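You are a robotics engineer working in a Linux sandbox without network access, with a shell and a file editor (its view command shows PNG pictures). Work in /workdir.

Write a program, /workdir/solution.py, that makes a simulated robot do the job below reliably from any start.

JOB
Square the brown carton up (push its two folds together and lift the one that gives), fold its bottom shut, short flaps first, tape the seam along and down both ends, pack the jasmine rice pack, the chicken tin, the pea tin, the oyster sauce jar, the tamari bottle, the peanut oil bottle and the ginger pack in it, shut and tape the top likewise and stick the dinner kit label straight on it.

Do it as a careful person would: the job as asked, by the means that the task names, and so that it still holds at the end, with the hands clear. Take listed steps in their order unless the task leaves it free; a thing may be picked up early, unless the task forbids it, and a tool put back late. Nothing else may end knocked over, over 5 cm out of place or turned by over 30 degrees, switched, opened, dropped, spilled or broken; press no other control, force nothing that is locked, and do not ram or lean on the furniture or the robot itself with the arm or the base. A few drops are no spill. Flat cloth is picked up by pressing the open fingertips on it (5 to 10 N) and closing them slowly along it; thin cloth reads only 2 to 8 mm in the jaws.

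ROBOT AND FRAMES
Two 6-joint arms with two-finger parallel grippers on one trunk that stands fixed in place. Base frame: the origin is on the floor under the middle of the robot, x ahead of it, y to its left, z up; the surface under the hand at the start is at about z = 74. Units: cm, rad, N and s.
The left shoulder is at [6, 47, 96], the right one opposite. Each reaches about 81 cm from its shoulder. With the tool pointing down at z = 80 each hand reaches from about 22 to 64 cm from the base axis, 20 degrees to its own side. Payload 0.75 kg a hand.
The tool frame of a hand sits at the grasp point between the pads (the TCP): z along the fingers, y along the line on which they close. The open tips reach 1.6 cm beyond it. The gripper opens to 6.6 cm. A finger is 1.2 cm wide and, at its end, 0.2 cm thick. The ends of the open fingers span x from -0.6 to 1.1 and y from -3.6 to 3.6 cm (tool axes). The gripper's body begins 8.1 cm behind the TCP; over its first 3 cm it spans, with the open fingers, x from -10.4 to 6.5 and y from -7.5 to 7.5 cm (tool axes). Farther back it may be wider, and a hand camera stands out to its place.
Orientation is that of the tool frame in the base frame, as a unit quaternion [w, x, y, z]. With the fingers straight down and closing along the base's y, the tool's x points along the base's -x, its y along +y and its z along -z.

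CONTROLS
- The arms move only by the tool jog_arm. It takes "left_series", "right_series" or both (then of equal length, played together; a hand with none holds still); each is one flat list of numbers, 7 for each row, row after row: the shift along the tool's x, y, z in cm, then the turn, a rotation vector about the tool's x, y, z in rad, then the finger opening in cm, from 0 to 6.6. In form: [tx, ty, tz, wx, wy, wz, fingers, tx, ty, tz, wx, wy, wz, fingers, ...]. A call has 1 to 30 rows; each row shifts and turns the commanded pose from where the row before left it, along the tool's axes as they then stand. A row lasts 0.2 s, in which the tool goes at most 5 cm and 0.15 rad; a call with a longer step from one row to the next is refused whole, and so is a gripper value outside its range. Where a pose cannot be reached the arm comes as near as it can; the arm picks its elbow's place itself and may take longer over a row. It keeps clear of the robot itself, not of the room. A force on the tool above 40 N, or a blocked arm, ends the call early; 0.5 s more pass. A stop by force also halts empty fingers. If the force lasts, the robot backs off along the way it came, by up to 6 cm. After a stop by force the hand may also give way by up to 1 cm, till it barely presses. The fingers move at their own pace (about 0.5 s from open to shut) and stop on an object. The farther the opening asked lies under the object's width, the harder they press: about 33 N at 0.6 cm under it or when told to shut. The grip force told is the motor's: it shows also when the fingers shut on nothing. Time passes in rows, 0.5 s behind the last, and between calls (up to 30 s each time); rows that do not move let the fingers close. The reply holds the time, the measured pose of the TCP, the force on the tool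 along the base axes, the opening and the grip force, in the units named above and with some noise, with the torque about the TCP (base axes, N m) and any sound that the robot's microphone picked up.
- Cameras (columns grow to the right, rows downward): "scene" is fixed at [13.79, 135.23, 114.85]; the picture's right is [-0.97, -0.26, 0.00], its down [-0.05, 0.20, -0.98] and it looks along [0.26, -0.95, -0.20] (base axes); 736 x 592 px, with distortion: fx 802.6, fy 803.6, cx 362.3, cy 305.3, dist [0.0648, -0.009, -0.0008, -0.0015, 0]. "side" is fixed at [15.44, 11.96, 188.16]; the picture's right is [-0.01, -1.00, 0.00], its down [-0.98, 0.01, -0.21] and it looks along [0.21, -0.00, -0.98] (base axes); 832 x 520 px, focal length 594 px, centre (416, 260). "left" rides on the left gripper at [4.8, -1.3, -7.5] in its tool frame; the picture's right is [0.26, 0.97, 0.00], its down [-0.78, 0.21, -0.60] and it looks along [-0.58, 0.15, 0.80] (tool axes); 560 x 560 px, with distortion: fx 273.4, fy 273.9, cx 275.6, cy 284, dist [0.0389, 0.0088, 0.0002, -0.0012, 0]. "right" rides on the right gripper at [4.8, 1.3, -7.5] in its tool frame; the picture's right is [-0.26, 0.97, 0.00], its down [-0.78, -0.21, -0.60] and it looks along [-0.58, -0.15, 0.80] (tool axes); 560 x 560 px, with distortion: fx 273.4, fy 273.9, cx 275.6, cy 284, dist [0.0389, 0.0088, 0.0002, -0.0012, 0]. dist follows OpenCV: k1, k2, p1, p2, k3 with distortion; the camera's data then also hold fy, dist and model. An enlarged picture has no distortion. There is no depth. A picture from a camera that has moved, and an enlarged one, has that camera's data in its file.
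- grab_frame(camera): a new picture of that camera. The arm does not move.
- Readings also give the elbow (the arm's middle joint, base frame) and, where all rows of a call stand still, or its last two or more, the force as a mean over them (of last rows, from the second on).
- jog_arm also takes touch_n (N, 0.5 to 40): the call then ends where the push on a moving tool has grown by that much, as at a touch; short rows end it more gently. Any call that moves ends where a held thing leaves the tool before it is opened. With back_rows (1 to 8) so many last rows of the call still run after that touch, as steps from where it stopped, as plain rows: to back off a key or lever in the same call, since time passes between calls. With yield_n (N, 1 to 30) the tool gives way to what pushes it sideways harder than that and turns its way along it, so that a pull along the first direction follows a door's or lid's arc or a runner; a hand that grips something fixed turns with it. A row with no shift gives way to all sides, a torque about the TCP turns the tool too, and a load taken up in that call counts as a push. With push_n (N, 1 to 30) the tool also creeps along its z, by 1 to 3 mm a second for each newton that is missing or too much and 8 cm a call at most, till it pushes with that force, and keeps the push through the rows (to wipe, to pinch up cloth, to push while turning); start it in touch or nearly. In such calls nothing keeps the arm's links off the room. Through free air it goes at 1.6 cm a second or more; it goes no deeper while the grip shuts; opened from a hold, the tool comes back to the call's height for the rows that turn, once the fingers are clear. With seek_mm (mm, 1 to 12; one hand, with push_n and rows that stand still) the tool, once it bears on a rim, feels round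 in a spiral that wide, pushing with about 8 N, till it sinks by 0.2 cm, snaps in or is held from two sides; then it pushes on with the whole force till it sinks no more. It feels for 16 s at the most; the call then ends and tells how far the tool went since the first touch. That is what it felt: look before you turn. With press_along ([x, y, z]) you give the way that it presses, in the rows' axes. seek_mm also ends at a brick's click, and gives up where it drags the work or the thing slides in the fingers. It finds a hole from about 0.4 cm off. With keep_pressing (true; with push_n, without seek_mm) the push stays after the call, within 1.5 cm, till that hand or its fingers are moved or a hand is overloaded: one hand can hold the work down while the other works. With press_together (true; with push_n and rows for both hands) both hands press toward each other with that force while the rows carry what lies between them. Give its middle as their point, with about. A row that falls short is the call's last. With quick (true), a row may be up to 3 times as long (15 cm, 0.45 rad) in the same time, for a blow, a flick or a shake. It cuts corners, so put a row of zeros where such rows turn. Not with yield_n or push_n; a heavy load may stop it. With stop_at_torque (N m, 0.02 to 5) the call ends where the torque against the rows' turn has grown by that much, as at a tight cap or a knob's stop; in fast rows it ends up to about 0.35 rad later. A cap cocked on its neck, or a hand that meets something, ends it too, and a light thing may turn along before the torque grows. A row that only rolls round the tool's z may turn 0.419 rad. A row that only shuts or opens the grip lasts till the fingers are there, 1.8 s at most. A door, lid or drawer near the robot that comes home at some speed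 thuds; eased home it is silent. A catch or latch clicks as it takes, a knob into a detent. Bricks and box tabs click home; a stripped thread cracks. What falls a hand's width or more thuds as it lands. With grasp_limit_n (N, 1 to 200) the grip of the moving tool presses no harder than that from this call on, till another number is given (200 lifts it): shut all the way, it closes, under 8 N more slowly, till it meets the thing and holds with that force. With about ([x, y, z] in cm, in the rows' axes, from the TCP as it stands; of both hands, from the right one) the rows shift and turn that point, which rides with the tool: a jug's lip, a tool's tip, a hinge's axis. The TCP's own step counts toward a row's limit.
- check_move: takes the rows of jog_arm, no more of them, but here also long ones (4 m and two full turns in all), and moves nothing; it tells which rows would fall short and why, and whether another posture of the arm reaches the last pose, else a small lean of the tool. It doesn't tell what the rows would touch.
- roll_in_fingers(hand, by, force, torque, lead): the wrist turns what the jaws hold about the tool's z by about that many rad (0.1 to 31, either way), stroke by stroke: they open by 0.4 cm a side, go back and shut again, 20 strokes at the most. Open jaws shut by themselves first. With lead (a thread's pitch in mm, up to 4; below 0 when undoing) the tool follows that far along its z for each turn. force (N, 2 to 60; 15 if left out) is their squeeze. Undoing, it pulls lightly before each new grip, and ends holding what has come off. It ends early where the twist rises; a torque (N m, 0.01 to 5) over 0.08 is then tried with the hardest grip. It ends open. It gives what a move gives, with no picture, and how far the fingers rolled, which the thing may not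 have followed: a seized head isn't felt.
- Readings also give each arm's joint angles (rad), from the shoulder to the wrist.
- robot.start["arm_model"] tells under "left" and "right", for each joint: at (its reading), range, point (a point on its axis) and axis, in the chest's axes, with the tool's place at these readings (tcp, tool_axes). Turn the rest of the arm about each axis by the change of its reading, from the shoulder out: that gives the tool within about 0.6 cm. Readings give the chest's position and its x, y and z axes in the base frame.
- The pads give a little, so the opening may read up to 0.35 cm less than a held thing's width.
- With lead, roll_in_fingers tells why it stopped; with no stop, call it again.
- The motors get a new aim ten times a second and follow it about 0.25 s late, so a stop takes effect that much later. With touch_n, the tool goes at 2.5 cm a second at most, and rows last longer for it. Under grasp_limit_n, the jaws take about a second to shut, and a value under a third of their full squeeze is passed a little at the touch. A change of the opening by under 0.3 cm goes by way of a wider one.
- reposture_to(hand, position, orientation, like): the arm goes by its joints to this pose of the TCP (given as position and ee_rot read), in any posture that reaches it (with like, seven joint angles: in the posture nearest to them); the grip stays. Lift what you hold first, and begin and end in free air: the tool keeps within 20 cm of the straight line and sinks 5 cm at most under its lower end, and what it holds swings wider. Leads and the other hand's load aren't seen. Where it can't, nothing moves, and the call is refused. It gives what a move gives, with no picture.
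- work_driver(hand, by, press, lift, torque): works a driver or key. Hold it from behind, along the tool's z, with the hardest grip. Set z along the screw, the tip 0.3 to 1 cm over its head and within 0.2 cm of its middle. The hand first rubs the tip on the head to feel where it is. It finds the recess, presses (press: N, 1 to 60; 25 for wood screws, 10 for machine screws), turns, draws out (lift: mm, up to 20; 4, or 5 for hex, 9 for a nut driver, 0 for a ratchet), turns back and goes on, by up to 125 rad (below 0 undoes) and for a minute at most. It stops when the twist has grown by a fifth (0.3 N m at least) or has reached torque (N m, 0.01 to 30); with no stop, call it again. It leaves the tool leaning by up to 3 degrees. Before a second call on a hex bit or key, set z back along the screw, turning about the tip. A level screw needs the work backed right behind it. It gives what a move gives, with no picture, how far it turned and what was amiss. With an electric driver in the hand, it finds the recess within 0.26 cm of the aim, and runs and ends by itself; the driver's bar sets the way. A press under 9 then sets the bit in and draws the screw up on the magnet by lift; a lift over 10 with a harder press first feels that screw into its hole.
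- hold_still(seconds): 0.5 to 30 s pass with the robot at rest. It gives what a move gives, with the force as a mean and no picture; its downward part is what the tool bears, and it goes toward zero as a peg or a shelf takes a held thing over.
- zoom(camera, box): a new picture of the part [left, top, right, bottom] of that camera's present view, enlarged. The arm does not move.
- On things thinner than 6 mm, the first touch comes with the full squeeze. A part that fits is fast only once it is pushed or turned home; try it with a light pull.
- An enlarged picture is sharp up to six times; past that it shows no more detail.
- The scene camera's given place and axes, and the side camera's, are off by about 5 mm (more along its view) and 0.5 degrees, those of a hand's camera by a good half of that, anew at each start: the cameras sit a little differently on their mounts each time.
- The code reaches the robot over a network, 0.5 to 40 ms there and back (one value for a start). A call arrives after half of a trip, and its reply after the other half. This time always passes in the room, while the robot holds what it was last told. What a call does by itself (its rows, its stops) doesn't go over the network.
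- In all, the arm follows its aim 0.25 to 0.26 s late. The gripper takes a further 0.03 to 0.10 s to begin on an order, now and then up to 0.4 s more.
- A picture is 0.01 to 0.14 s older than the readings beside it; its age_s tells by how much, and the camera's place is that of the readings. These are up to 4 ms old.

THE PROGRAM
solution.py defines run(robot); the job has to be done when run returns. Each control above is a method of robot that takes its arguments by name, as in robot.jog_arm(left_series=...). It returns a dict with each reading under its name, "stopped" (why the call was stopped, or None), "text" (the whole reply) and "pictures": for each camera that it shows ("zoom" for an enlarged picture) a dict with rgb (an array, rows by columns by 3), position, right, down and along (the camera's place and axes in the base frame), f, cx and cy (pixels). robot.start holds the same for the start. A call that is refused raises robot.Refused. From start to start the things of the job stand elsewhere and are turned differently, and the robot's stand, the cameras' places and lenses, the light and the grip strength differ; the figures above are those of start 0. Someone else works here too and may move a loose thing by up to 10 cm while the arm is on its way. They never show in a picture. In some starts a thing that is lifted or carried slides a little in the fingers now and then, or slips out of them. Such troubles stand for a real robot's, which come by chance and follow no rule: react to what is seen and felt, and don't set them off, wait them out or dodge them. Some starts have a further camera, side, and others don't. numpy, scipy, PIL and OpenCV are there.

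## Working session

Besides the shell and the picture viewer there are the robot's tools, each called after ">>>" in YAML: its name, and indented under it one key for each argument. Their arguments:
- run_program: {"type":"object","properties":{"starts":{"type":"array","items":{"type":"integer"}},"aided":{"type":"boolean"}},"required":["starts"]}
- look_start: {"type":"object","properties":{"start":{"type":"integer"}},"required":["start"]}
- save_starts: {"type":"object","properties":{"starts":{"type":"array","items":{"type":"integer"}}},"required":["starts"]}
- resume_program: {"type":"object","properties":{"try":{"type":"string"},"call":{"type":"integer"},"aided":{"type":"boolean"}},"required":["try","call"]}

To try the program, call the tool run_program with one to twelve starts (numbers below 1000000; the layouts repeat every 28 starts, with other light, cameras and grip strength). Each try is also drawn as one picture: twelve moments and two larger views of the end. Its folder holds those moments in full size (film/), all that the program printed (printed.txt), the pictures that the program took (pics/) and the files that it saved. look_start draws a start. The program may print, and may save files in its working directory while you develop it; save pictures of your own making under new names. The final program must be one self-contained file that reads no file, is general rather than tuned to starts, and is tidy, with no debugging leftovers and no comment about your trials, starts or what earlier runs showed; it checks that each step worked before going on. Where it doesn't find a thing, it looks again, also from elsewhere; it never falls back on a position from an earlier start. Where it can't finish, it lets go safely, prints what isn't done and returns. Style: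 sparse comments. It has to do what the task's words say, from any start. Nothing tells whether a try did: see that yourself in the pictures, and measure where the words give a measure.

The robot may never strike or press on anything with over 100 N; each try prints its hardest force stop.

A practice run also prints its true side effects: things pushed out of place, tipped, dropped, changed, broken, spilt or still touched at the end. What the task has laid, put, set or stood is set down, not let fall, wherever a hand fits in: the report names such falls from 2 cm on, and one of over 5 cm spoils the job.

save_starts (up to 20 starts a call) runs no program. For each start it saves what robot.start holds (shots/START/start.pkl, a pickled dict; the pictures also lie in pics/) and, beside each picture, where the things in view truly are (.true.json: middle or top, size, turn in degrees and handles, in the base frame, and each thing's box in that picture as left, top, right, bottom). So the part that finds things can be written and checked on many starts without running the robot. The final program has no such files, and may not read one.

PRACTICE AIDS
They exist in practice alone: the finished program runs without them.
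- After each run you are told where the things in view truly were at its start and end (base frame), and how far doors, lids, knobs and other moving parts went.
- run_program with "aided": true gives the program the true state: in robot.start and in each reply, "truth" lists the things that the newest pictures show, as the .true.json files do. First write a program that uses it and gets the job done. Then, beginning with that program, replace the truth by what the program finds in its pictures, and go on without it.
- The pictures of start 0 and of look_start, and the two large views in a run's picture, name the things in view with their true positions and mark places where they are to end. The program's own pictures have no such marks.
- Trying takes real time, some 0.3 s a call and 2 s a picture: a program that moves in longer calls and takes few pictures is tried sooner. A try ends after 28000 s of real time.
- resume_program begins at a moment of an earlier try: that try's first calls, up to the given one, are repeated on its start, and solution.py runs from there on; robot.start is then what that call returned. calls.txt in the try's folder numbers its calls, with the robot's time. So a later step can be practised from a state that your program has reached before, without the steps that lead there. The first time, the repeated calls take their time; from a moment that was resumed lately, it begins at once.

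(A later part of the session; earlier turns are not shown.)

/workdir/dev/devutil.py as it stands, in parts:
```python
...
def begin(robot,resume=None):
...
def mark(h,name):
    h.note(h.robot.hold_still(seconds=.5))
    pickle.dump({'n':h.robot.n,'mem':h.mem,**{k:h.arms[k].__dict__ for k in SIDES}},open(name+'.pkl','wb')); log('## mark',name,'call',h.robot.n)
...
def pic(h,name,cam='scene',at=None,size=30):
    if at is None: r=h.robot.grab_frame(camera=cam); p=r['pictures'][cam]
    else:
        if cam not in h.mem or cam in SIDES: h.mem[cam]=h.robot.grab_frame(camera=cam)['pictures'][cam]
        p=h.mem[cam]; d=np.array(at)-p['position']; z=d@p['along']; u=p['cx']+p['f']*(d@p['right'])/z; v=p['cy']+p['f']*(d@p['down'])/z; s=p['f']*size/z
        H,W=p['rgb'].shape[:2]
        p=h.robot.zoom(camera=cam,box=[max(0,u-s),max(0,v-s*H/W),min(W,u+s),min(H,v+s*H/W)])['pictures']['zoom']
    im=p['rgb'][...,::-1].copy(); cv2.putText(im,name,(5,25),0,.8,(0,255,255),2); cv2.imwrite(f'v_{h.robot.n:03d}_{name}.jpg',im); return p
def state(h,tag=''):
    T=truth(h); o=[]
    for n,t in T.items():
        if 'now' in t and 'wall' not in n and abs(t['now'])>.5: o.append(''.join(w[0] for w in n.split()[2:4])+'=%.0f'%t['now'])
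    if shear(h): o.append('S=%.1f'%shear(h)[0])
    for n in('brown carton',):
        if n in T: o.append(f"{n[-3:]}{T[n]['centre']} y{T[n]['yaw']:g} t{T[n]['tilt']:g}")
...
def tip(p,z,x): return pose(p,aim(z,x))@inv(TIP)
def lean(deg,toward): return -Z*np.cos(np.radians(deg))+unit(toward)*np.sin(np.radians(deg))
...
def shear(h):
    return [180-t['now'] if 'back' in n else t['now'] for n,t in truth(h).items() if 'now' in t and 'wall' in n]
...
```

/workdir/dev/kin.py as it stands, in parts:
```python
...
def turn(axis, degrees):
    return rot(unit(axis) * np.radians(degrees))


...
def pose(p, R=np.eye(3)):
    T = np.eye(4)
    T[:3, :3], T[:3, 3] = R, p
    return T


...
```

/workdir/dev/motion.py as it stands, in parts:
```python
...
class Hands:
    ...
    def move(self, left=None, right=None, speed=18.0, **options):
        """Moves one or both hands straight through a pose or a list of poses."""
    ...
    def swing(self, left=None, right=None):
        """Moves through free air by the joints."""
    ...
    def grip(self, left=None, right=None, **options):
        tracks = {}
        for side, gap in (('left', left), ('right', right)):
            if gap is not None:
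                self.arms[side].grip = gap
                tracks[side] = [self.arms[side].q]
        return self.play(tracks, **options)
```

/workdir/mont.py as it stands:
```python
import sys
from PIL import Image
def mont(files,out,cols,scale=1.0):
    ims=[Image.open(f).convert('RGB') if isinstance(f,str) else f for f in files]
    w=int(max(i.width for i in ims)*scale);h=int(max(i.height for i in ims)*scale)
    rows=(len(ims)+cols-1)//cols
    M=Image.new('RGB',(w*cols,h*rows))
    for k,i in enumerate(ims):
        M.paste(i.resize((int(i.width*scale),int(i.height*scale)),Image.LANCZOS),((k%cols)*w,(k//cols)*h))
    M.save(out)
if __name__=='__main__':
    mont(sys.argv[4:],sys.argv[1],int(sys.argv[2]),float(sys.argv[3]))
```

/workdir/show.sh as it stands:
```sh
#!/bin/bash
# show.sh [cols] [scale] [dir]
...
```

>>> resume_program:
  try: "017_start26"
  call: 24
  aided: true

```text
start 26: the program crashed; ended at 48 s after 11 calls; force stops 0; side effects: kit carton left bottom is still touched; picture: runs/029_start26/film.png
truly, at the start (base frame, cm): brown carton middle [44.7, 8.0, 74.2], turned -90.0 degrees; jasmine rice pack middle [31.3, 38.6, 78.4], turned 162.0 degrees; brown carton inside top [39.7, 8.0, 82.3], turned -90.0 degrees; chicken tin middle [53.1, 30.5, 77.0], turned 168.0 degrees; pea tin middle [63.1, 13.4, 77.7], turned 106.0 degrees; oyster sauce jar middle [35.6, 47.8, 77.3], turned -118.0 degrees; tamari bottle middle [61.1, 44.0, 78.5], turned 158.0 degrees; peanut oil bottle middle [52.9, 22.9, 78.0], turned 94.0 degrees; ginger pack middle [38.9, 40.2, 77.0], turned 29.0 degrees; dinner kit label middle [66.7, -31.0, 81.5], turned -90.0 degrees; brown carton back bottom flap middle [35.1, -8.0, 75.1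], turned to 0.0 degrees (shut 90.0, open 0.0); brown carton front bottom flap middle [35.1, 8.0, 74.2], turned to 0.0 degrees (shut 90.0, open 0.0); brown carton left bottom flap middle [35.5, 11.0, 74.8], turned to 0.0 degrees (shut 90.0, open 0.0); brown carton back wall middle [44.7, -8.0, 75.1], turned to 178.0 degrees (shut 90.0, open 0.0); brown carton left wall middle [44.7, 11.0, 74.8], turned to 2.0 degrees (shut 90.0, open 0.0); brown carton back top flap middle [54.3, -8.0, 75.1], turned to 0.0 degrees (shut 90.0, open 0.0)
truly, at the end (base frame, cm): brown carton middle [43.2, -2.6, 88.5], turned -137.0 degrees; jasmine rice pack middle [31.3, 38.6, 78.4], turned 162.0 degrees; chicken tin middle [53.1, 30.5, 77.0], turned 168.0 degrees; pea tin middle [63.1, 13.4, 77.7], turned 106.0 degrees; oyster sauce jar middle [35.6, 47.8, 77.3], turned -118.0 degrees; tamari bottle middle [61.1, 44.0, 78.5], turned 158.0 degrees; peanut oil bottle middle [52.9, 22.9, 78.0], turned 94.0 degrees; ginger pack middle [38.9, 40.2, 77.0], turned 29.0 degrees; dinner kit label middle [66.7, -31.0, 81.5], turned -90.0 degrees; brown carton left bottom flap middle [51.8, -3.8, 97.3], turned to 3.3 degrees (shut 90.0, open 0.0); brown carton front bottom flap middle [43.7, -3.1, 98.1], turned to -0.6 degrees (shut 90.0, open 0.0); brown carton left wall middle [51.6, -3.3, 88.0], turned to 47.0 degrees (shut 90.0, open 0.0); brown carton back bottom flap middle [43.9, -19.4, 97.2], turned to 0.0 degrees (shut 90.0, open 0.0); brown carton back wall middle [43.4, -18.9, 87.6], turned to 133.0 degrees (shut 90.0, open 0.0); brown carton right bottom flap middle [35.5, -18.7, 97.3], turned to -0.0 degrees (shut 90.0, open 0.0); brown carton left top flap middle [51.1, -2.8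, 78.8], turned to 0.0 degrees (shut 90.0, open 0.0)
truly, parts that move: brown carton back bottom flap turns from 90 (shut) to 0 (open) degrees: 0 at the start, 0 to 0 on the way, 0 at the end; brown carton front bottom flap turns from 90 (shut) to 0 (open) degrees: 0 at the start, -0.6 to 0 on the way, -0.6 at the end; brown carton left bottom flap turns from 90 (shut) to 0 (open) degrees: 0 at the start, -5.4 to 3.5 on the way, 3.3 at the end; brown carton back wall turns from 90 (shut) to 0 (open) degrees: 178 at the start, 87.7 to 178 on the way, 133 at the end; brown carton left wall turns from 90 (shut) to 0 (open) degrees: 2 at the start, 2 to 92.3 on the way, 47 at the end; brown carton back top flap turns from 90 (shut) to 0 (open) degrees: 0 at the start, 0 to 0 on the way, 0 at the end; brown carton right wall turns from 90 (shut) to 0 (open) degrees: 92.3 at the start, 33.9 to 92.3 on the way, 33.9 at the end; brown carton left top flap turns from 90 (shut) to 0 (open) degrees: 0 at the start, 0 to 0 on the way, 0 at the end
Traceback (most recent call last):
  File "solution.py", line 14, in run
    h.swing(pose([0,4,7])@L(th)); h.move(L(th),speed=8); h.grip(left=0); state(h); pic(h,'both','side',[45,-5,95],25); mark(h,'both')
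    ~~~~~~~^^^^^^^^^^^^^^^^^^^^^
  File "/workdir/dev/motion.py", line 120, in swing
    ends = {side: q if q.ndim == 1 else self.arms[side].relaxed(q)
                                        ~~~~~~~~~~~~~~~~~~~~~~~^^^
  File "/workdir/dev/motion.py", line 58, in relaxed
    return self.solve(T, np.zeros(6))
           ~~~~~~~~~~^^^^^^^^^^^^^^^^
  File "/workdir/dev/motion.py", line 53, in solve
    raise Trouble(f'the {self.side} hand cannot reach {T[:3, 3].round()}')
motion.Trouble: the left hand cannot reach [ 36. -15. 107.]
```

```bash
cd /workdir; ./show.sh 3 0.65
```

```text
/workdir/runs/029_start26
29  S=35.0 ton[44.5, 7.8, 74.4] y-91 t1 | l e[ 0.  0. -0.] F[ 3 -1 -4] g4.52 | r e[-0.1  0.1 -0.1] F[-2 -8  4] g0.23
## mark grip call 30
[ 1.3  0.5  1.6  1.5 -0.6 -0. ] [0.5 0.6 1.  0.7 1.2 1.9]
32  S=49.3 lb=-5 ton[42.1, -2.4, 92.0] y-140 t88 | l e[0.1 0.  0.1] F[ 3 -1 -2] g4.52 | r e[ 0.1 -0.1 -0.9] F[-12  -6  -6] g0.23
33  S=47.0 fb=-1 lb=4 ton[43.2, -2.7, 88.6] y-137 t95 | l e[0.  0.  0.1] F[ 3 -1 -2] g4.52 | r e[-0.1  0.   0.2] F[4 2 8] g0.23
## mark stood call 35
{'name': 'brown carton right bottom flap', 'centre': [35.5, -18.7, 97.3], 'handles': [[35.7, -16.3, 100.7]], 'moves': 'turns', 'axis': [0.01, 1.0, 0.05], 'pivot': [35.3, -18.5, 93.3], 'now': -0.0, 'shut_open': [90.0, 0.0]}
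```

View /workdir/v/a.jpg

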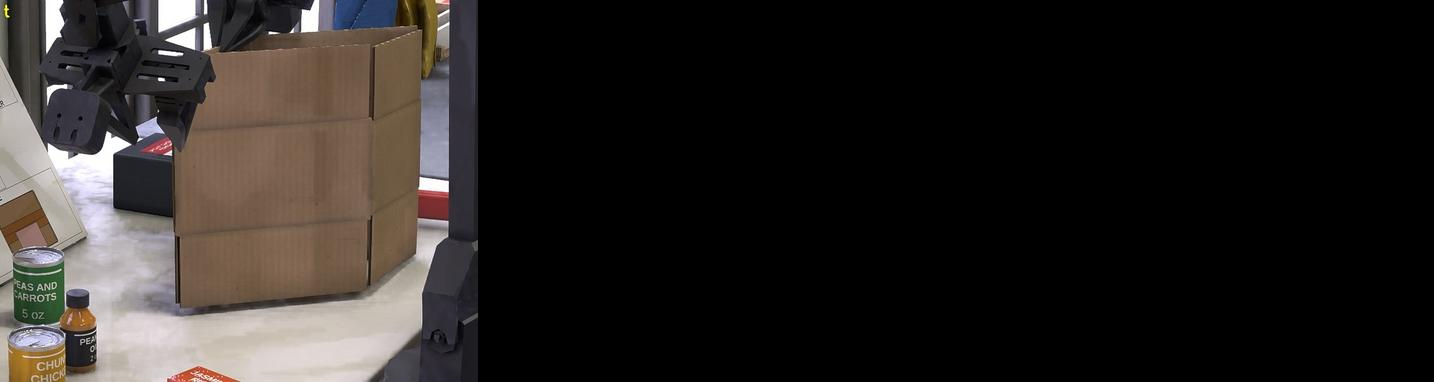

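```bash
cd /workdir; ls; echo ----; cat dev/kin.py; echo ----; cat dev/motion.py
```

```text
dev
mont.py
pics
runs
shots
show.sh
solution.py
start0
summ.py
v
----
import numpy as np
from scipy.spatial.transform import Rotation

TABLE = 74.0
SIDES = ('left', 'right')
SHOULDER = {'left': np.array([6.0, 47.0, 96.0]), 'right': np.array([6.0, -47.0, 96.0])}
UPPER, KINK, FORE, HAND = 30.58, 0.196, 30.0, 19.98
LOW = np.array([-3.05, -1.81, 0.25, -3.05, -1.83, -3.05])
HIGH = np.array([3.05, 1.22, 3.10, 3.05, 2.19, 3.05])
X, Y, Z = np.eye(3)


def vec(*a):
    return np.array(a, float)


def unit(v):
    v = np.asarray(v, float)
    return v / np.linalg.norm(v)


def rot(v):
    return Rotation.from_rotvec(v).as_matrix()


def rotvec(R):
    return Rotation.from_matrix(R).as_rotvec()


def turn(axis, degrees):
    return rot(unit(axis) * np.radians(degrees))


def rot_y(a):
    c, s = np.cos(a), np.sin(a)
    return np.array([[c, 0, s], [0, 1, 0], [-s, 0, c]])


def rot_z(a):
    c, s = np.cos(a), np.sin(a)
    return np.array([[c, -s, 0], [s, c, 0], [0, 0, 1]])


def wrap(a):
    return (a + np.pi) % (2 * np.pi) - np.pi


def pose(p, R=np.eye(3)):
    T = np.eye(4)
    T[:3, :3], T[:3, 3] = R, p
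    return T


def inv(T):
    return pose(-T[:3, :3].T @ T[:3, 3], T[:3, :3].T)


def apply(T, points):
    return np.asarray(points, float) @ T[:3, :3].T + T[:3, 3]


def aim(z, x):
    """Tool axes with the fingers along z and the camera toward x."""
    z = unit(z)
    x = unit(np.asarray(x, float) - z * np.dot(x, z))
    return np.column_stack([x, np.cross(z, x), z])


def chain(side, q):
    """Tool pose, and a point on each joint's axis with its direction."""
    R0 = rot_z(q[0])
    elbow = SHOULDER[side] + R0 @ rot_y(q[1] + KINK) @ Z * UPPER
    R2 = R0 @ rot_y(q[1] + q[2])
    wrist = elbow + R2[:, 2] * FORE
    R3 = R2 @ rot_z(q[3])
    R = R3 @ rot_y(q[4]) @ rot_z(q[5])
    points = np.array([SHOULDER[side], SHOULDER[side], elbow, wrist, wrist, wrist])
    axes = np.array([Z, R0[:, 1], R0[:, 1], R2[:, 2], R3[:, 1], R[:, 2]])
    return pose(wrist + R[:, 2] * HAND, R), points, axes


def jacobian(side, q):
    T, points, axes = chain(side, q)
    return np.vstack([np.cross(axes, T[:3, 3] - points).T, axes.T])


def postures(side, T):
    """Both wrist postures for a tool pose; none when it is out of reach."""
    R = T[:3, :3]
    w = T[:3, 3] - R[:, 2] * HAND - SHOULDER[side]
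    d = np.linalg.norm(w)
    if not 12 < d < UPPER + FORE - 0.05:
        return []
    bend = np.arccos((d * d - UPPER ** 2 - FORE ** 2) / (2 * UPPER * FORE))
    q0 = np.arctan2(w[1], w[0])
    q1 = np.arccos(w[2] / d) - np.arctan2(FORE * np.sin(bend), UPPER + FORE * np.cos(bend)) - KINK
    q2 = bend + KINK
    W = (rot_z(q0) @ rot_y(q1 + q2)).T @ R
    q3, q4, q5 = np.arctan2(W[1, 2], W[0, 2]), np.arccos(np.clip(W[2, 2], -1, 1)), np.arctan2(W[2, 1], -W[2, 0])
    return [vec(q0, q1, q2, q3, q4, q5), vec(q0, q1, q2, wrap(q3 + np.pi), -q4, wrap(q5 + np.pi))]


def joints(reply, side):
    s = -1 if side == 'left' else 1
    return np.delete(reply[side + '_joint angles'], 2) * vec(s, 1, 1, s, 1, s)


def tool_pose(reply, side):
    return pose(reply[side + '_position'], Rotation.from_quat(np.roll(reply[side + '_ee_rot'], -1)).as_matrix())


def blend(A, B, t):
    return pose(A[:3, 3] + t * (B[:3, 3] - A[:3, 3]), A[:3, :3] @ rot(t * rotvec(A[:3, :3].T @ B[:3, :3])))


def weight_torques(side, q):
    T, points, axes = chain(side, q)
    masses = ((0.8, 0.35 * points[1] + 0.65 * points[2], 2), (0.75, 0.4 * points[2] + 0.6 * points[3], 3),
              (1.0, points[3] + 9 * T[:3, 2], 6))
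    torque = np.zeros(6)
    for mass, centre, n in masses:
        arm = centre - points[:n]
        torque[:n] += 0.0981 * mass * (arm[:, 0] * axes[:n, 1] - arm[:, 1] * axes[:n, 0])
    return torque
----
from kin import *

DROOP = vec(0, 2.7, 2.0, 5.0, 4.0, 0) / 1000
DRAG = vec(4, 16, 10, 5, 6, 5) / 1000
OPEN = 6.6


class Trouble(Exception):
    pass


class Arm:
    """Keeps the commanded joints and the measured errors of one arm."""

    def __init__(self, side, reply):
        self.side = side
        self.sign = 1 if side == 'left' else -1
        self.errors = np.zeros(18)
        self.grip = OPEN
        self.read(reply)
        self.resync()

    def read(self, reply):
        self.reading = joints(reply, self.side)
        self.gap = reply[self.side + '_finger_gap']
        self.force = np.array(reply[self.side + '_contact_force'])

    def offset(self, q):
        return np.radians(self.errors[:6] + self.errors[6:12] * weight_torques(self.side, q))

    def resync(self):
        self.sent = chain(self.side, self.reading - DROOP * weight_torques(self.side, self.reading))[0]
        self.q = self.reading + self.offset(self.reading)
        self.drag = np.zeros(6)
        self.trim = np.zeros(6)

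    @property
    def goal(self):
        return chain(self.side, self.q)[0]

    @property
    def at(self):
        return chain(self.side, self.reading + self.offset(self.reading))[0]

    @property
    def lag(self):
        return self.at[:3, 3] - self.goal[:3, 3]

    def solve(self, T, like=None):
        like = self.q if like is None else like
        options = [q for q in postures(self.side, T) if (q > LOW).all() and (q < HIGH).all()]
        if not options:
            raise Trouble(f'the {self.side} hand cannot reach {T[:3, 3].round()}')
        return min(options, key=lambda q: np.abs(q - like).sum())

    def relaxed(self, T):
        """The posture for a pose that leaves the wrist the most room to turn."""
        return self.solve(T, np.zeros(6))

    def row(self, q):
        self.drag = np.clip(self.drag + (q - self.q) / 0.008, -1, 1)
        self.trim = self.trim * np.exp(-np.linalg.norm(q - self.q) / 0.5)
        self.q = q
        T = chain(self.side, q - self.offset(q) - DROOP * weight_torques(self.side, q) + DRAG * self.drag + self.trim)[0]
        step = inv(self.sent) @ T
        shift, spin = step[:3, 3], rotvec(step[:3, :3])
        shift, spin = shift / max(1, np.linalg.norm(shift) / 4.99), spin / max(1, np.linalg.norm(spin) / 0.149)
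        self.sent = self.sent @ pose(shift, rot(spin))
        return [float(v) for v in (*shift, *spin, self.grip)]


class Hands:
    def __init__(self, robot):
        self.robot = robot
        self.arms = {side: Arm(side, robot.start) for side in SIDES}
        self.left, self.right = self.arms['left'], self.arms['right']
        self.reply = robot.start

    def note(self, reply):
        self.reply = reply
        for arm in self.arms.values():
            arm.read(reply)

    def play(self, tracks, **options):
        """Sends joint tracks of equal length; returns why it stopped early, or None."""
        count = len(next(iter(tracks.values())))
        for first in range(0, count, 30):
            series = {side + '_series': [v for q in track[first:first + 30] for v in self.arms[side].row(q)]
                      for side, track in tracks.items()}
            self.note(self.robot.jog_arm(**series, **options))
            why = self.reply['stopped'] or next((key for key in self.reply if 'out of reach' in key), None)
            if why:
                for side in tracks:
                    self.arms[side].resync()
                return why
        return None

    def move(self, left=None, right=None, speed=18.0, **options):
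        """Moves one or both hands straight through a pose or a list of poses."""
        ways = {side: [self.arms[side].goal] + (way if isinstance(way, list) else [way])
                for side, way in (('left', left), ('right', right)) if way is not None}
        legs = max(len(way) for way in ways.values()) - 1
        ways = {side: way + way[-1:] * (legs + 1 - len(way)) for side, way in ways.items()}
        steps = [[inv(way[k]) @ way[k + 1] for way in ways.values()] for k in range(legs)]
        spin = min(0.12, 0.02 * speed)
        clock = np.cumsum([0] + [max(max(np.linalg.norm(D[:3, 3]) / (0.2 * speed),
                                         np.linalg.norm(rotvec(D[:3, :3])) / spin, 1e-3) for D in step) for step in steps])
        rows = int(np.ceil(clock[-1]))
        tracks = {}
        for side, way in ways.items():
            q, tracks[side] = self.arms[side].q, []
            for s in np.interp(np.arange(1, rows + 1) * clock[-1] / rows, clock, np.arange(legs + 1)):
                k = min(int(s), legs - 1)
                q = self.arms[side].solve(blend(way[k], way[k + 1], s - k), q)
                tracks[side].append(q)
        return self.play(tracks, **options)

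    def swing(self, left=None, right=None):
        """Moves through free air by the joints."""
        ends = {side: q if q.ndim == 1 else self.arms[side].relaxed(q)
                for side, q in (('left', left), ('right', right)) if q is not None}
        rows = 1
        for side, q in ends.items():
            way = [chain(side, p)[0] for p in np.linspace(self.arms[side].q, q, 21)]
            for A, B in zip(way, way[1:]):
                D = inv(A) @ B
                rows = max(rows, 20 * np.linalg.norm(D[:3, 3]) / 4.2, 20 * np.linalg.norm(rotvec(D[:3, :3])) / 0.13)
            rows = max(rows, np.abs(q - self.arms[side].q).max() / 0.2)
        return self.play({side: np.linspace(self.arms[side].q, q, int(rows) + 2)[1:] for side, q in ends.items()})

    def settle(self, *sides, within=0.1, tries=5):
        """Trims the command until the hands read where they were sent."""
        for _ in range(tries):
            arms = [self.arms[side] for side in sides]
            arms = [arm for arm in arms if np.linalg.norm(arm.lag) > within]
            if not arms:
                return
            for arm in arms:
                arm.trim = np.clip(arm.trim + 0.8 * (arm.q - arm.reading - arm.offset(arm.reading)), -0.04, 0.04)
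            self.play({arm.side: [arm.q] for arm in arms})

    def grip(self, left=None, right=None, **options):
        tracks = {}
        for side, gap in (('left', left), ('right', right)):
            if gap is not None:
                self.arms[side].grip = gap
                tracks[side] = [self.arms[side].q]
        return self.play(tracks, **options)
```

```bash
cd /workdir; cat dev/devutil.py; echo ----; cat dev/camera.py; echo ----; cat solution.py; echo ---; cat show.sh; ls runs; ls dev
```

```text
import pickle, os, time, cv2, traceback
from motion import *
np.set_printoptions(precision=1,suppress=True,linewidth=200)
LOG=open('log.txt','w')
def log(*a): print(*a,file=LOG,flush=True)
class Counting:
    def __init__(s,robot): s.r=robot; s.start=robot.start; s.Refused=robot.Refused; s.n=0; s.lastany=robot.start
    def __getattr__(s,name):
        def call(**k):
            s.n+=1; r=getattr(s.r,name)(**k); s.lastany=r
            if name=='jog_arm' and hasattr(s,'h'):
                s.rec.append({k:(s.h.arms[k].sent.copy(),joints(r,k),r[k+'_contact_force'],r[k+'_wrist_torque'],s.h.arms[k].drag.copy()) for k in SIDES}); pickle.dump(s.rec,open('rec.pk','wb'))
            if r['stopped']: log('   !! call',s.n,'stopped:',r['stopped'])
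            extra={a:b for a,b in r.items() if a not in KNOWN and 'joints allow' not in a and 'stopped' not in a and not a.startswith(('left_','right_'))}
            if extra and name!='zoom': log('   -- call',s.n,extra)
            if name=='jog_arm' and any('out of reach' in a for a in r): raise SystemExit
            return r
        return call
KNOWN={'stopped','text','time','chest position','chest axes','pictures','truth','taken','stops so far'}
def begin(robot,resume=None):
    robot=Counting(robot); h=Hands(robot); robot.h=h; robot.rec=[]
    if resume:
        st=pickle.load(open(f'/workdir/runs/{resume}.pkl','rb')); robot.n=st['n']
        for k in SIDES: h.arms[k].__dict__.update(st[k])
        h.mem=st['mem']
    else:
        c=pickle.load(open('/workdir/dev/calib.pkl','rb'))[tuple(robot.start['pictures']['scene']['position'])]
        for k in SIDES: h.arms[k].errors=c[k]; h.arms[k].resync()
        h.mem={}
    return h
def mark(h,name):
    h.note(h.robot.hold_still(seconds=.5))
    pickle.dump({'n':h.robot.n,'mem':h.mem,**{k:h.arms[k].__dict__ for k in SIDES}},open(name+'.pkl','wb')); log('## mark',name,'call',h.robot.n)
def truth(h): return {t['name']:t for t in h.robot.lastany['truth']}
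def pic(h,name,cam='scene',at=None,size=30):
    if at is None: r=h.robot.grab_frame(camera=cam); p=r['pictures'][cam]
    else:
        if cam not in h.mem or cam in SIDES: h.mem[cam]=h.robot.grab_frame(camera=cam)['pictures'][cam]
        p=h.mem[cam]; d=np.array(at)-p['position']; z=d@p['along']; u=p['cx']+p['f']*(d@p['right'])/z; v=p['cy']+p['f']*(d@p['down'])/z; s=p['f']*size/z
        H,W=p['rgb'].shape[:2]
        p=h.robot.zoom(camera=cam,box=[max(0,u-s),max(0,v-s*H/W),min(W,u+s),min(H,v+s*H/W)])['pictures']['zoom']
    im=p['rgb'][...,::-1].copy(); cv2.putText(im,name,(5,25),0,.8,(0,255,255),2); cv2.imwrite(f'v_{h.robot.n:03d}_{name}.jpg',im); return p
def state(h,tag=''):
    T=truth(h); o=[]
    for n,t in T.items():
        if 'now' in t and 'wall' not in n and abs(t['now'])>.5: o.append(''.join(w[0] for w in n.split()[2:4])+'=%.0f'%t['now'])
    if shear(h): o.append('S=%.1f'%shear(h)[0])
    for n in('brown carton',):
        if n in T: o.append(f"{n[-3:]}{T[n]['centre']} y{T[n]['yaw']:g} t{T[n]['tilt']:g}")
    log(h.robot.n,tag,' '.join(sorted(o)),*[f"| {k[0]} e{a.at[:3,3]-a.goal[:3,3]} F{a.force.round().astype(int)} g{a.gap}" for k,a in h.arms.items()])
TIP=pose([0.25,0,1.6])
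def tip(p,z,x): return pose(p,aim(z,x))@inv(TIP)
def lean(deg,toward): return -Z*np.cos(np.radians(deg))+unit(toward)*np.sin(np.radians(deg))
CAM={'left':pose([4.8,-1.3,-7.5],aim([-.577,.153,.802],[.257,.966,0])),'right':pose([4.8,1.3,-7.5],aim([-.577,-.153,.802],[-.257,.966,0]))}
def campose(side,pos,look,right): return pose(pos,aim(np.array(look)-pos,right))@inv(CAM[side])

START=int(os.getcwd().split('start')[-1]) if 'start' in os.getcwd() else -1
def cframe(h):
    t=truth(h)['brown carton']; return pose([*t['centre'][:2],74],turn(Z,t['yaw']+90))
def shear(h):
    return [180-t['now'] if 'back' in n else t['now'] for n,t in truth(h).items() if 'now' in t and 'wall' in n]
def view(side,target,dist,z,x):
    """tool pose with the target in the clear upper half of the hand camera"""
    R=aim(z,x); return pose(np.array(target)-R@(CAM[side][:3,3]+dist*unit([-.12,0,1])),R)
def gunstate(h,GT):
    """where the gun's centre and handle point are in the frame where the hand thinks the gun is"""
    t=truth(h).get('red tape gun')
    if t: G=inv(h.right.at@inv(GT)); c=apply(G,t['centre']); k=apply(G,t['handles'][0]); d=c-k
    if t: log('     gun c',c,'yaw %.0f pitch %.0f'%(np.degrees(np.arctan2(d[1],d[0]))-10.3,np.degrees(np.arcsin(d[2]/9.5))),'tq',h.reply['right_wrist_torque'],'roterr',np.degrees(rotvec((inv(h.right.goal)@h.right.at)[:3,:3])))
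----
from motion import *
import cv2


def camera_pose(data):
    U, _, V = np.linalg.svd(np.column_stack([data['right'], data['down'], data['along']]))
    return pose(data['position'], U @ V)


def nudge(six):
    return pose(six[:3], rot(np.radians(six[3:6])))


class Picture:
    def __init__(self, data, place=None):
        self.rgb = np.ascontiguousarray(data['rgb'])
        self.place = camera_pose(data) if place is None else place
        self.focal = vec(data['f'], data.get('fy') or data['f'])
        self.centre = vec(data['cx'], data['cy'])
        self.dist = np.array(data['dist'] if data.get('dist') is not None else np.zeros(5), float)
        self.size = vec(*self.rgb.shape[1::-1])

    def project(self, points, place=None):
        c = apply(inv(self.place if place is None else place), points)
        depth = np.maximum(c[..., 2], 1e-3)
        x, y = np.clip(c[..., 0] / depth, -9, 9), np.clip(c[..., 1] / depth, -9, 9)
        k1, k2, p1, p2, _ = self.dist
        r = np.minimum(x * x + y * y, 2.5)
        gain = 1 + k1 * r + k2 * r * r
        bent = [x * gain + 2 * p1 * x * y + p2 * (r + 2 * x * x), y * gain + p1 * (r + 2 * y * y) + 2 * p2 * x * y]
        return np.stack(bent, -1) * self.focal + self.centre

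    def rays(self, pixels):
        K = np.array([[self.focal[0], 0, self.centre[0]], [0, self.focal[1], self.centre[1]], [0, 0, 1]])
        flat = cv2.undistortPoints(np.array(pixels, float).reshape(-1, 1, 2), K, self.dist)[:, 0]
        return np.column_stack([flat, np.ones(len(flat))]) @ self.place[:3, :3].T

    def on_level(self, pixels, z):
        rays, eye = self.rays(pixels), self.place[:3, 3]
        return eye + rays * ((z - eye[2]) / rays[:, 2:])

    def sample(self, points, image=None):
        """Colours at a grid of points in space."""
        uv = self.project(points).astype(np.float32)
        return cv2.remap(self.rgb if image is None else image, uv, None, cv2.INTER_LINEAR)
----
import sys; sys.path.insert(0,'/workdir/dev')
from devutil import *
def run(robot):
    h=begin(robot,'017_start26/free'); F=cframe(h); th=shear(h)[0]
    h.move(pose([0,3,0])@h.left.goal,speed=4); h.left.grip=h.right.grip=4.5; h.move(pose([-3,5,25])@h.left.goal,pose([-8,0,8])@h.right.goal)
    W=F@pose([0,11,.32],turn(X,180-th))
    WT=tip([-11.3,10,-.16],turn(Z,-45)@X,-Y); back=pose([0,0,-6])
    h.swing(right=pose([0,0,5])@W@WT@back); h.move(right=[W@WT@back,W@WT],speed=8); h.grip(right=0); state(h); mark(h,'grip')
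    E=pose([52,4,87.7],np.column_stack([-Z,-Y,-X]))
    h.move(right=pose([0,0,14])@W@WT); log(h.right.q,h.right.relaxed(E@WT))
    h.swing(right=pose([-2,0,6])@E@WT); state(h); h.move(right=E@WT,speed=6); state(h); pic(h,'t','scene',[45,3,88],25)
    mark(h,'stood'); log(truth(h).get('brown carton right bottom flap')); th=shear(h)[0]
    def L(a): return tip([52-22*np.sin(np.radians(a))-.16,4-9-22*np.cos(np.radians(a)),98.6],lean(30,-Y),Y)
    h.swing(pose([0,4,7])@L(th)); h.move(L(th),speed=8); h.grip(left=0); state(h); pic(h,'both','side',[45,-5,95],25); mark(h,'both')
    now=[th]
    def go(a):
        A=np.linspace(now[0],a,int(abs(a-now[0])/8)+2)[1:]; now[0]=a; S=lambda a:pose([-3*np.clip((a-38)/50,0,1),-10*(a-38)/130,0])
        h.move([S(a)@L(a) for a in A],[S(a)@E@WT for a in A],speed=12); state(h,a)
    for a,b in((130,65),(150,75),(168,88)):
        go(a); pic(h,str(a),'side',[45,0,95],25); go(b); h.grip(left=6.6); state(h,'rest'); mark(h,f'r{a}'); h.grip(left=0)
---
#!/bin/bash
# show.sh [cols] [scale] [dir]
d=${3:-$(ls -d /workdir/runs/* | tail -1)}; echo $d; cat $d/log.txt | cut -c1-260; rm -f /workdir/v/a.jpg; ls $d/v_*.jpg >/dev/null 2>&1 && python3 /workdir/mont.py /workdir/v/a.jpg ${1:-3} ${2:-0.7} $d/v_*.jpg
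003_start2
004_start38
005_start10
005_start11
005_start24
005_start26
006_start24
007_start26
008_start26
009_start26
010_start26
011_start26
012_start26
013_start10
014_start10
014_start26
015_start26
016_start26
017_start26
018_start26
019_start26
020_start26
021_start26
022_start26
023_start26
024_start26
025_start26
026_start26
027_start26
028_start26
029_start26
__pycache__
a1.py
a2.py
a3.py
a4.py
a5.py
bot0.py
cal.pkl
calib.pkl
calposes.py
camera.py
devutil.py
g1.py
kin.py
layouts.py
motion.py
truecam.py
```

```bash
cd /workdir; ./show.sh; ls runs/029_start26 runs/029_start26/film; ls start0/pics
```

```text
/workdir/runs/029_start26
29  S=35.0 ton[44.5, 7.8, 74.4] y-91 t1 | l e[ 0.  0. -0.] F[ 3 -1 -4] g4.52 | r e[-0.1  0.1 -0.1] F[-2 -8  4] g0.23
## mark grip call 30
[ 1.3  0.5  1.6  1.5 -0.6 -0. ] [0.5 0.6 1.  0.7 1.2 1.9]
32  S=49.3 lb=-5 ton[42.1, -2.4, 92.0] y-140 t88 | l e[0.1 0.  0.1] F[ 3 -1 -2] g4.52 | r e[ 0.1 -0.1 -0.9] F[-12  -6  -6] g0.23
33  S=47.0 fb=-1 lb=4 ton[43.2, -2.7, 88.6] y-137 t95 | l e[0.  0.  0.1] F[ 3 -1 -2] g4.52 | r e[-0.1  0.   0.2] F[4 2 8] g0.23
## mark stood call 35
{'name': 'brown carton right bottom flap', 'centre': [35.5, -18.7, 97.3], 'handles': [[35.7, -16.3, 100.7]], 'moves': 'turns', 'axis': [0.01, 1.0, 0.05], 'pivot': [35.3, -18.5, 93.3], 'now': -0.0, 'shut_open': [90.0, 0.0]}
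runs/029_start26:
calls.txt
film
film.png
grip.pkl
log.txt
pics
printed.txt
rec.pk
solution.py
stood.pkl
v_034_t.jpg

runs/029_start26/film:
00_23s.png
01_23s.png
02_28s.png
03_28s.png
04_36s.png
05_36s.png
06_41s.png
07_41s.png
08_47s.png
09_47s.png
10_48s.png
11_48s.png
000_left.json
000_left.png
000_right.json
000_right.png
000_scene.json
000_scene.png
000_side.json
000_side.png
```

View /workdir/v/a.jpg

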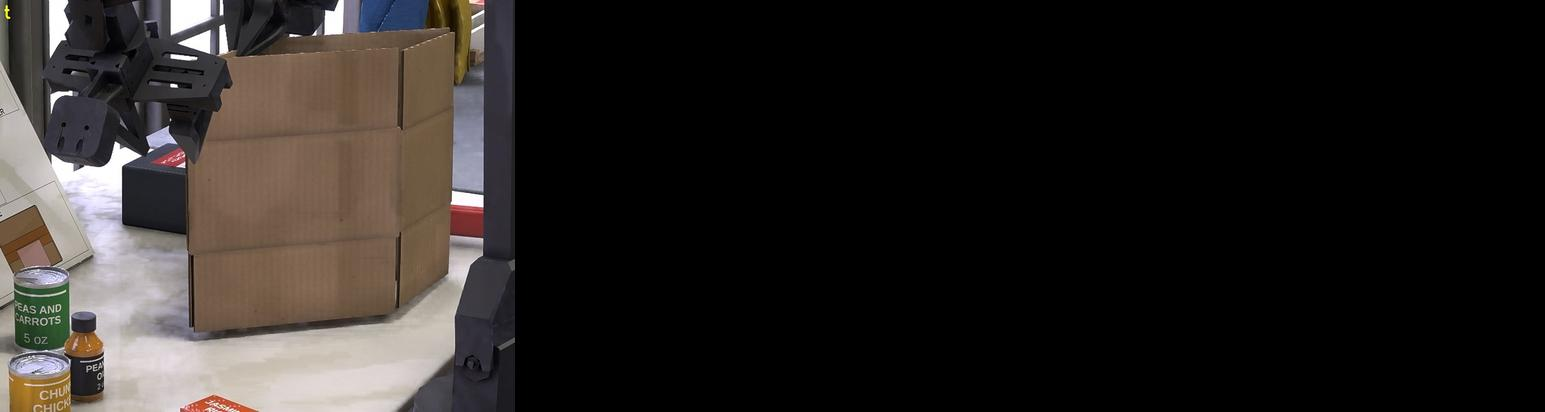

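View /workdir/start0/pics/000_side.png

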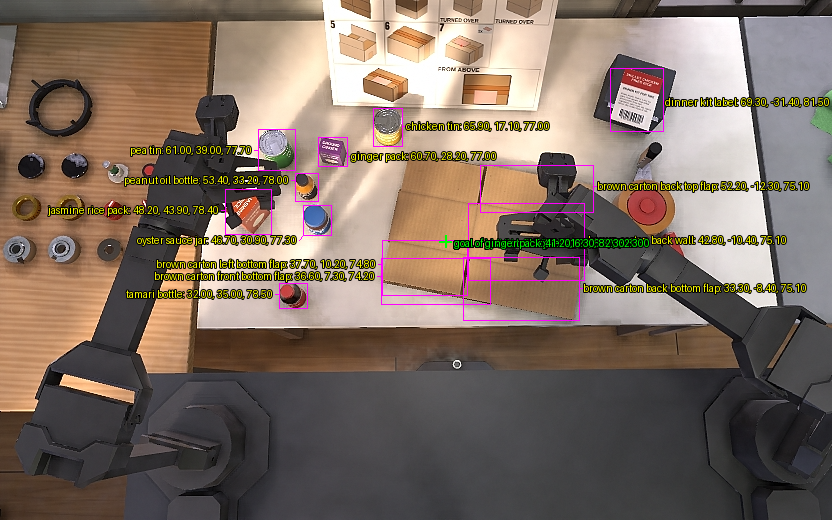

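```bash
cd /workdir; cat > solution.py <<'E'
import sys; sys.path.insert(0,'/workdir/dev')
from devutil import *
def run(robot):
    h=begin(robot,'029_start26/stood'); th=shear(h)[0]
    WT=tip([-11.3,10,-.16],turn(Z,-45)@X,-Y)
    E=pose([52,4,88.2],np.column_stack([-Z,-Y,-X]))
    def L(a): return tip([52-22*np.sin(np.radians(a))-.16,4-6-22*np.cos(np.radians(a)),99.3],lean(45,-Y),Y)
    S=lambda a:pose([-3,7-10*(a-47)/120,0])
    h.move(right=S(th)@E@WT); state(h); th=shear(h)[0]
    h.swing(S(th)@L(th)@pose([0,0,-7])); h.move(S(th)@L(th),speed=8); h.grip(left=0); state(h); pic(h,'both','side',[45,-5,95],25); mark(h,'both')
    now=[th]
    def go(a):
        A=np.linspace(now[0],a,int(abs(a-now[0])/8)+2)[1:]; now[0]=a
        h.move([S(a)@L(a) for a in A],[S(a)@E@WT for a in A],speed=12); state(h,a)
    for a,b in((130,65),(150,75),(168,88)):
        go(a); pic(h,str(a),'side',[45,0,95],25); go(b); h.grip(left=6.6); state(h,'rest'); mark(h,f'r{a}'); h.grip(left=0)
E
```

```text
(no output)
```

>>> resume_program:
  try: "029_start26"
  call: 35
  aided: true

```text
start 26: the program ran to its end; ended at 85 s after 24 calls; force stops 0; side effects: kit carton left bottom is still touched; kit carton right bottom is still touched; picture: runs/030_start26/film.png
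truly, at the start (base frame, cm): brown carton middle [44.7, 8.0, 74.2], turned -90.0 degrees; jasmine rice pack middle [31.3, 38.6, 78.4], turned 162.0 degrees; brown carton inside top [39.7, 8.0, 82.3], turned -90.0 degrees; chicken tin middle [53.1, 30.5, 77.0], turned 168.0 degrees; pea tin middle [63.1, 13.4, 77.7], turned 106.0 degrees; oyster sauce jar middle [35.6, 47.8, 77.3], turned -118.0 degrees; tamari bottle middle [61.1, 44.0, 78.5], turned 158.0 degrees; peanut oil bottle middle [52.9, 22.9, 78.0], turned 94.0 degrees; ginger pack middle [38.9, 40.2, 77.0], turned 29.0 degrees; dinner kit label middle [66.7, -31.0, 81.5], turned -90.0 degrees; brown carton back bottom flap middle [35.1, -8.0, 75.1], turned to 0.0 degrees (shut 90.0, open 0.0); brown carton front bottom flap middle [35.1, 8.0, 74.2], turned to 0.0 degrees (shut 90.0, open 0.0); brown carton left bottom flap middle [35.5, 11.0, 74.8], turned to 0.0 degrees (shut 90.0, open 0.0); brown carton back wall middle [44.7, -8.0, 75.1], turned to 178.0 degrees (shut 90.0, open 0.0); brown carton left wall middle [44.7, 11.0, 74.8], turned to 2.0 degrees (shut 90.0, open 0.0); brown carton back top flap middle [54.3, -8.0, 75.1], turned to 0.0 degrees (shut 90.0, open 0.0)
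truly, at the end (base frame, cm): brown carton middle [38.2, 7.7, 88.1], turned -177.0 degrees; jasmine rice pack middle [31.3, 38.6, 78.4], turned 162.0 degrees; brown carton inside top [38.5, -0.5, 93.0], turned -177.0 degrees; chicken tin middle [53.1, 30.5, 77.0], turned 168.0 degrees; pea tin middle [63.1, 13.4, 77.7], turned 106.0 degrees; oyster sauce jar middle [35.6, 47.8, 77.3], turned -118.0 degrees; tamari bottle middle [61.1, 44.0, 78.5], turned 158.0 degrees; peanut oil bottle middle [52.9, 22.9, 78.0], turned 94.0 degrees; ginger pack middle [38.9, 40.2, 77.0], turned 29.0 degrees; dinner kit label middle [66.7, -31.0, 81.5], turned -90.0 degrees; brown carton right bottom flap middle [26.9, -1.1, 97.0], turned to 2.0 degrees (shut 90.0, open 0.0); brown carton left bottom flap middle [49.1, -0.1, 97.5], turned to 0.3 degrees (shut 90.0, open 0.0); brown carton back bottom flap middle [37.9, -8.9, 97.5], turned to -1.5 degrees (shut 90.0, open 0.0); brown carton front bottom flap middle [38.0, 7.7, 97.7], turned to -1.5 degrees (shut 90.0, open 0.0); brown carton right wall middle [27.0, -1.0, 87.8], turned to 86.9 degrees (shut 90.0, open 0.0); brown carton left wall middle [49.3, 0.0, 88.2], turned to 86.9 degrees (shut 90.0, open 0.0)
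truly, parts that move: brown carton back bottom flap turns from 90 (shut) to 0 (open) degrees: 0 at the start, -9.4 to 0 on the way, -1.5 at the end; brown carton front bottom flap turns from 90 (shut) to 0 (open) degrees: 0 at the start, -3.5 to 0 on the way, -1.5 at the end; brown carton left bottom flap turns from 90 (shut) to 0 (open) degrees: 0 at the start, -5.7 to 3.5 on the way, 0.3 at the end; brown carton back wall turns from 90 (shut) to 0 (open) degrees: 178 at the start, 87.7 to 178 on the way, 135.5 at the end; brown carton left wall turns from 90 (shut) to 0 (open) degrees: 2 at the start, 2 to 135 on the way, 86.9 at the end; brown carton back top flap turns from 90 (shut) to 0 (open) degrees: 0 at the start, 0 to 0 on the way, 0 at the end; brown carton right wall turns from 90 (shut) to 0 (open) degrees: 92.3 at the start, 33.9 to 135 on the way, 86.9 at the end; brown carton left top flap turns from 90 (shut) to 0 (open) degrees: 0 at the start, 0 to 0 on the way, 0 at the end
```

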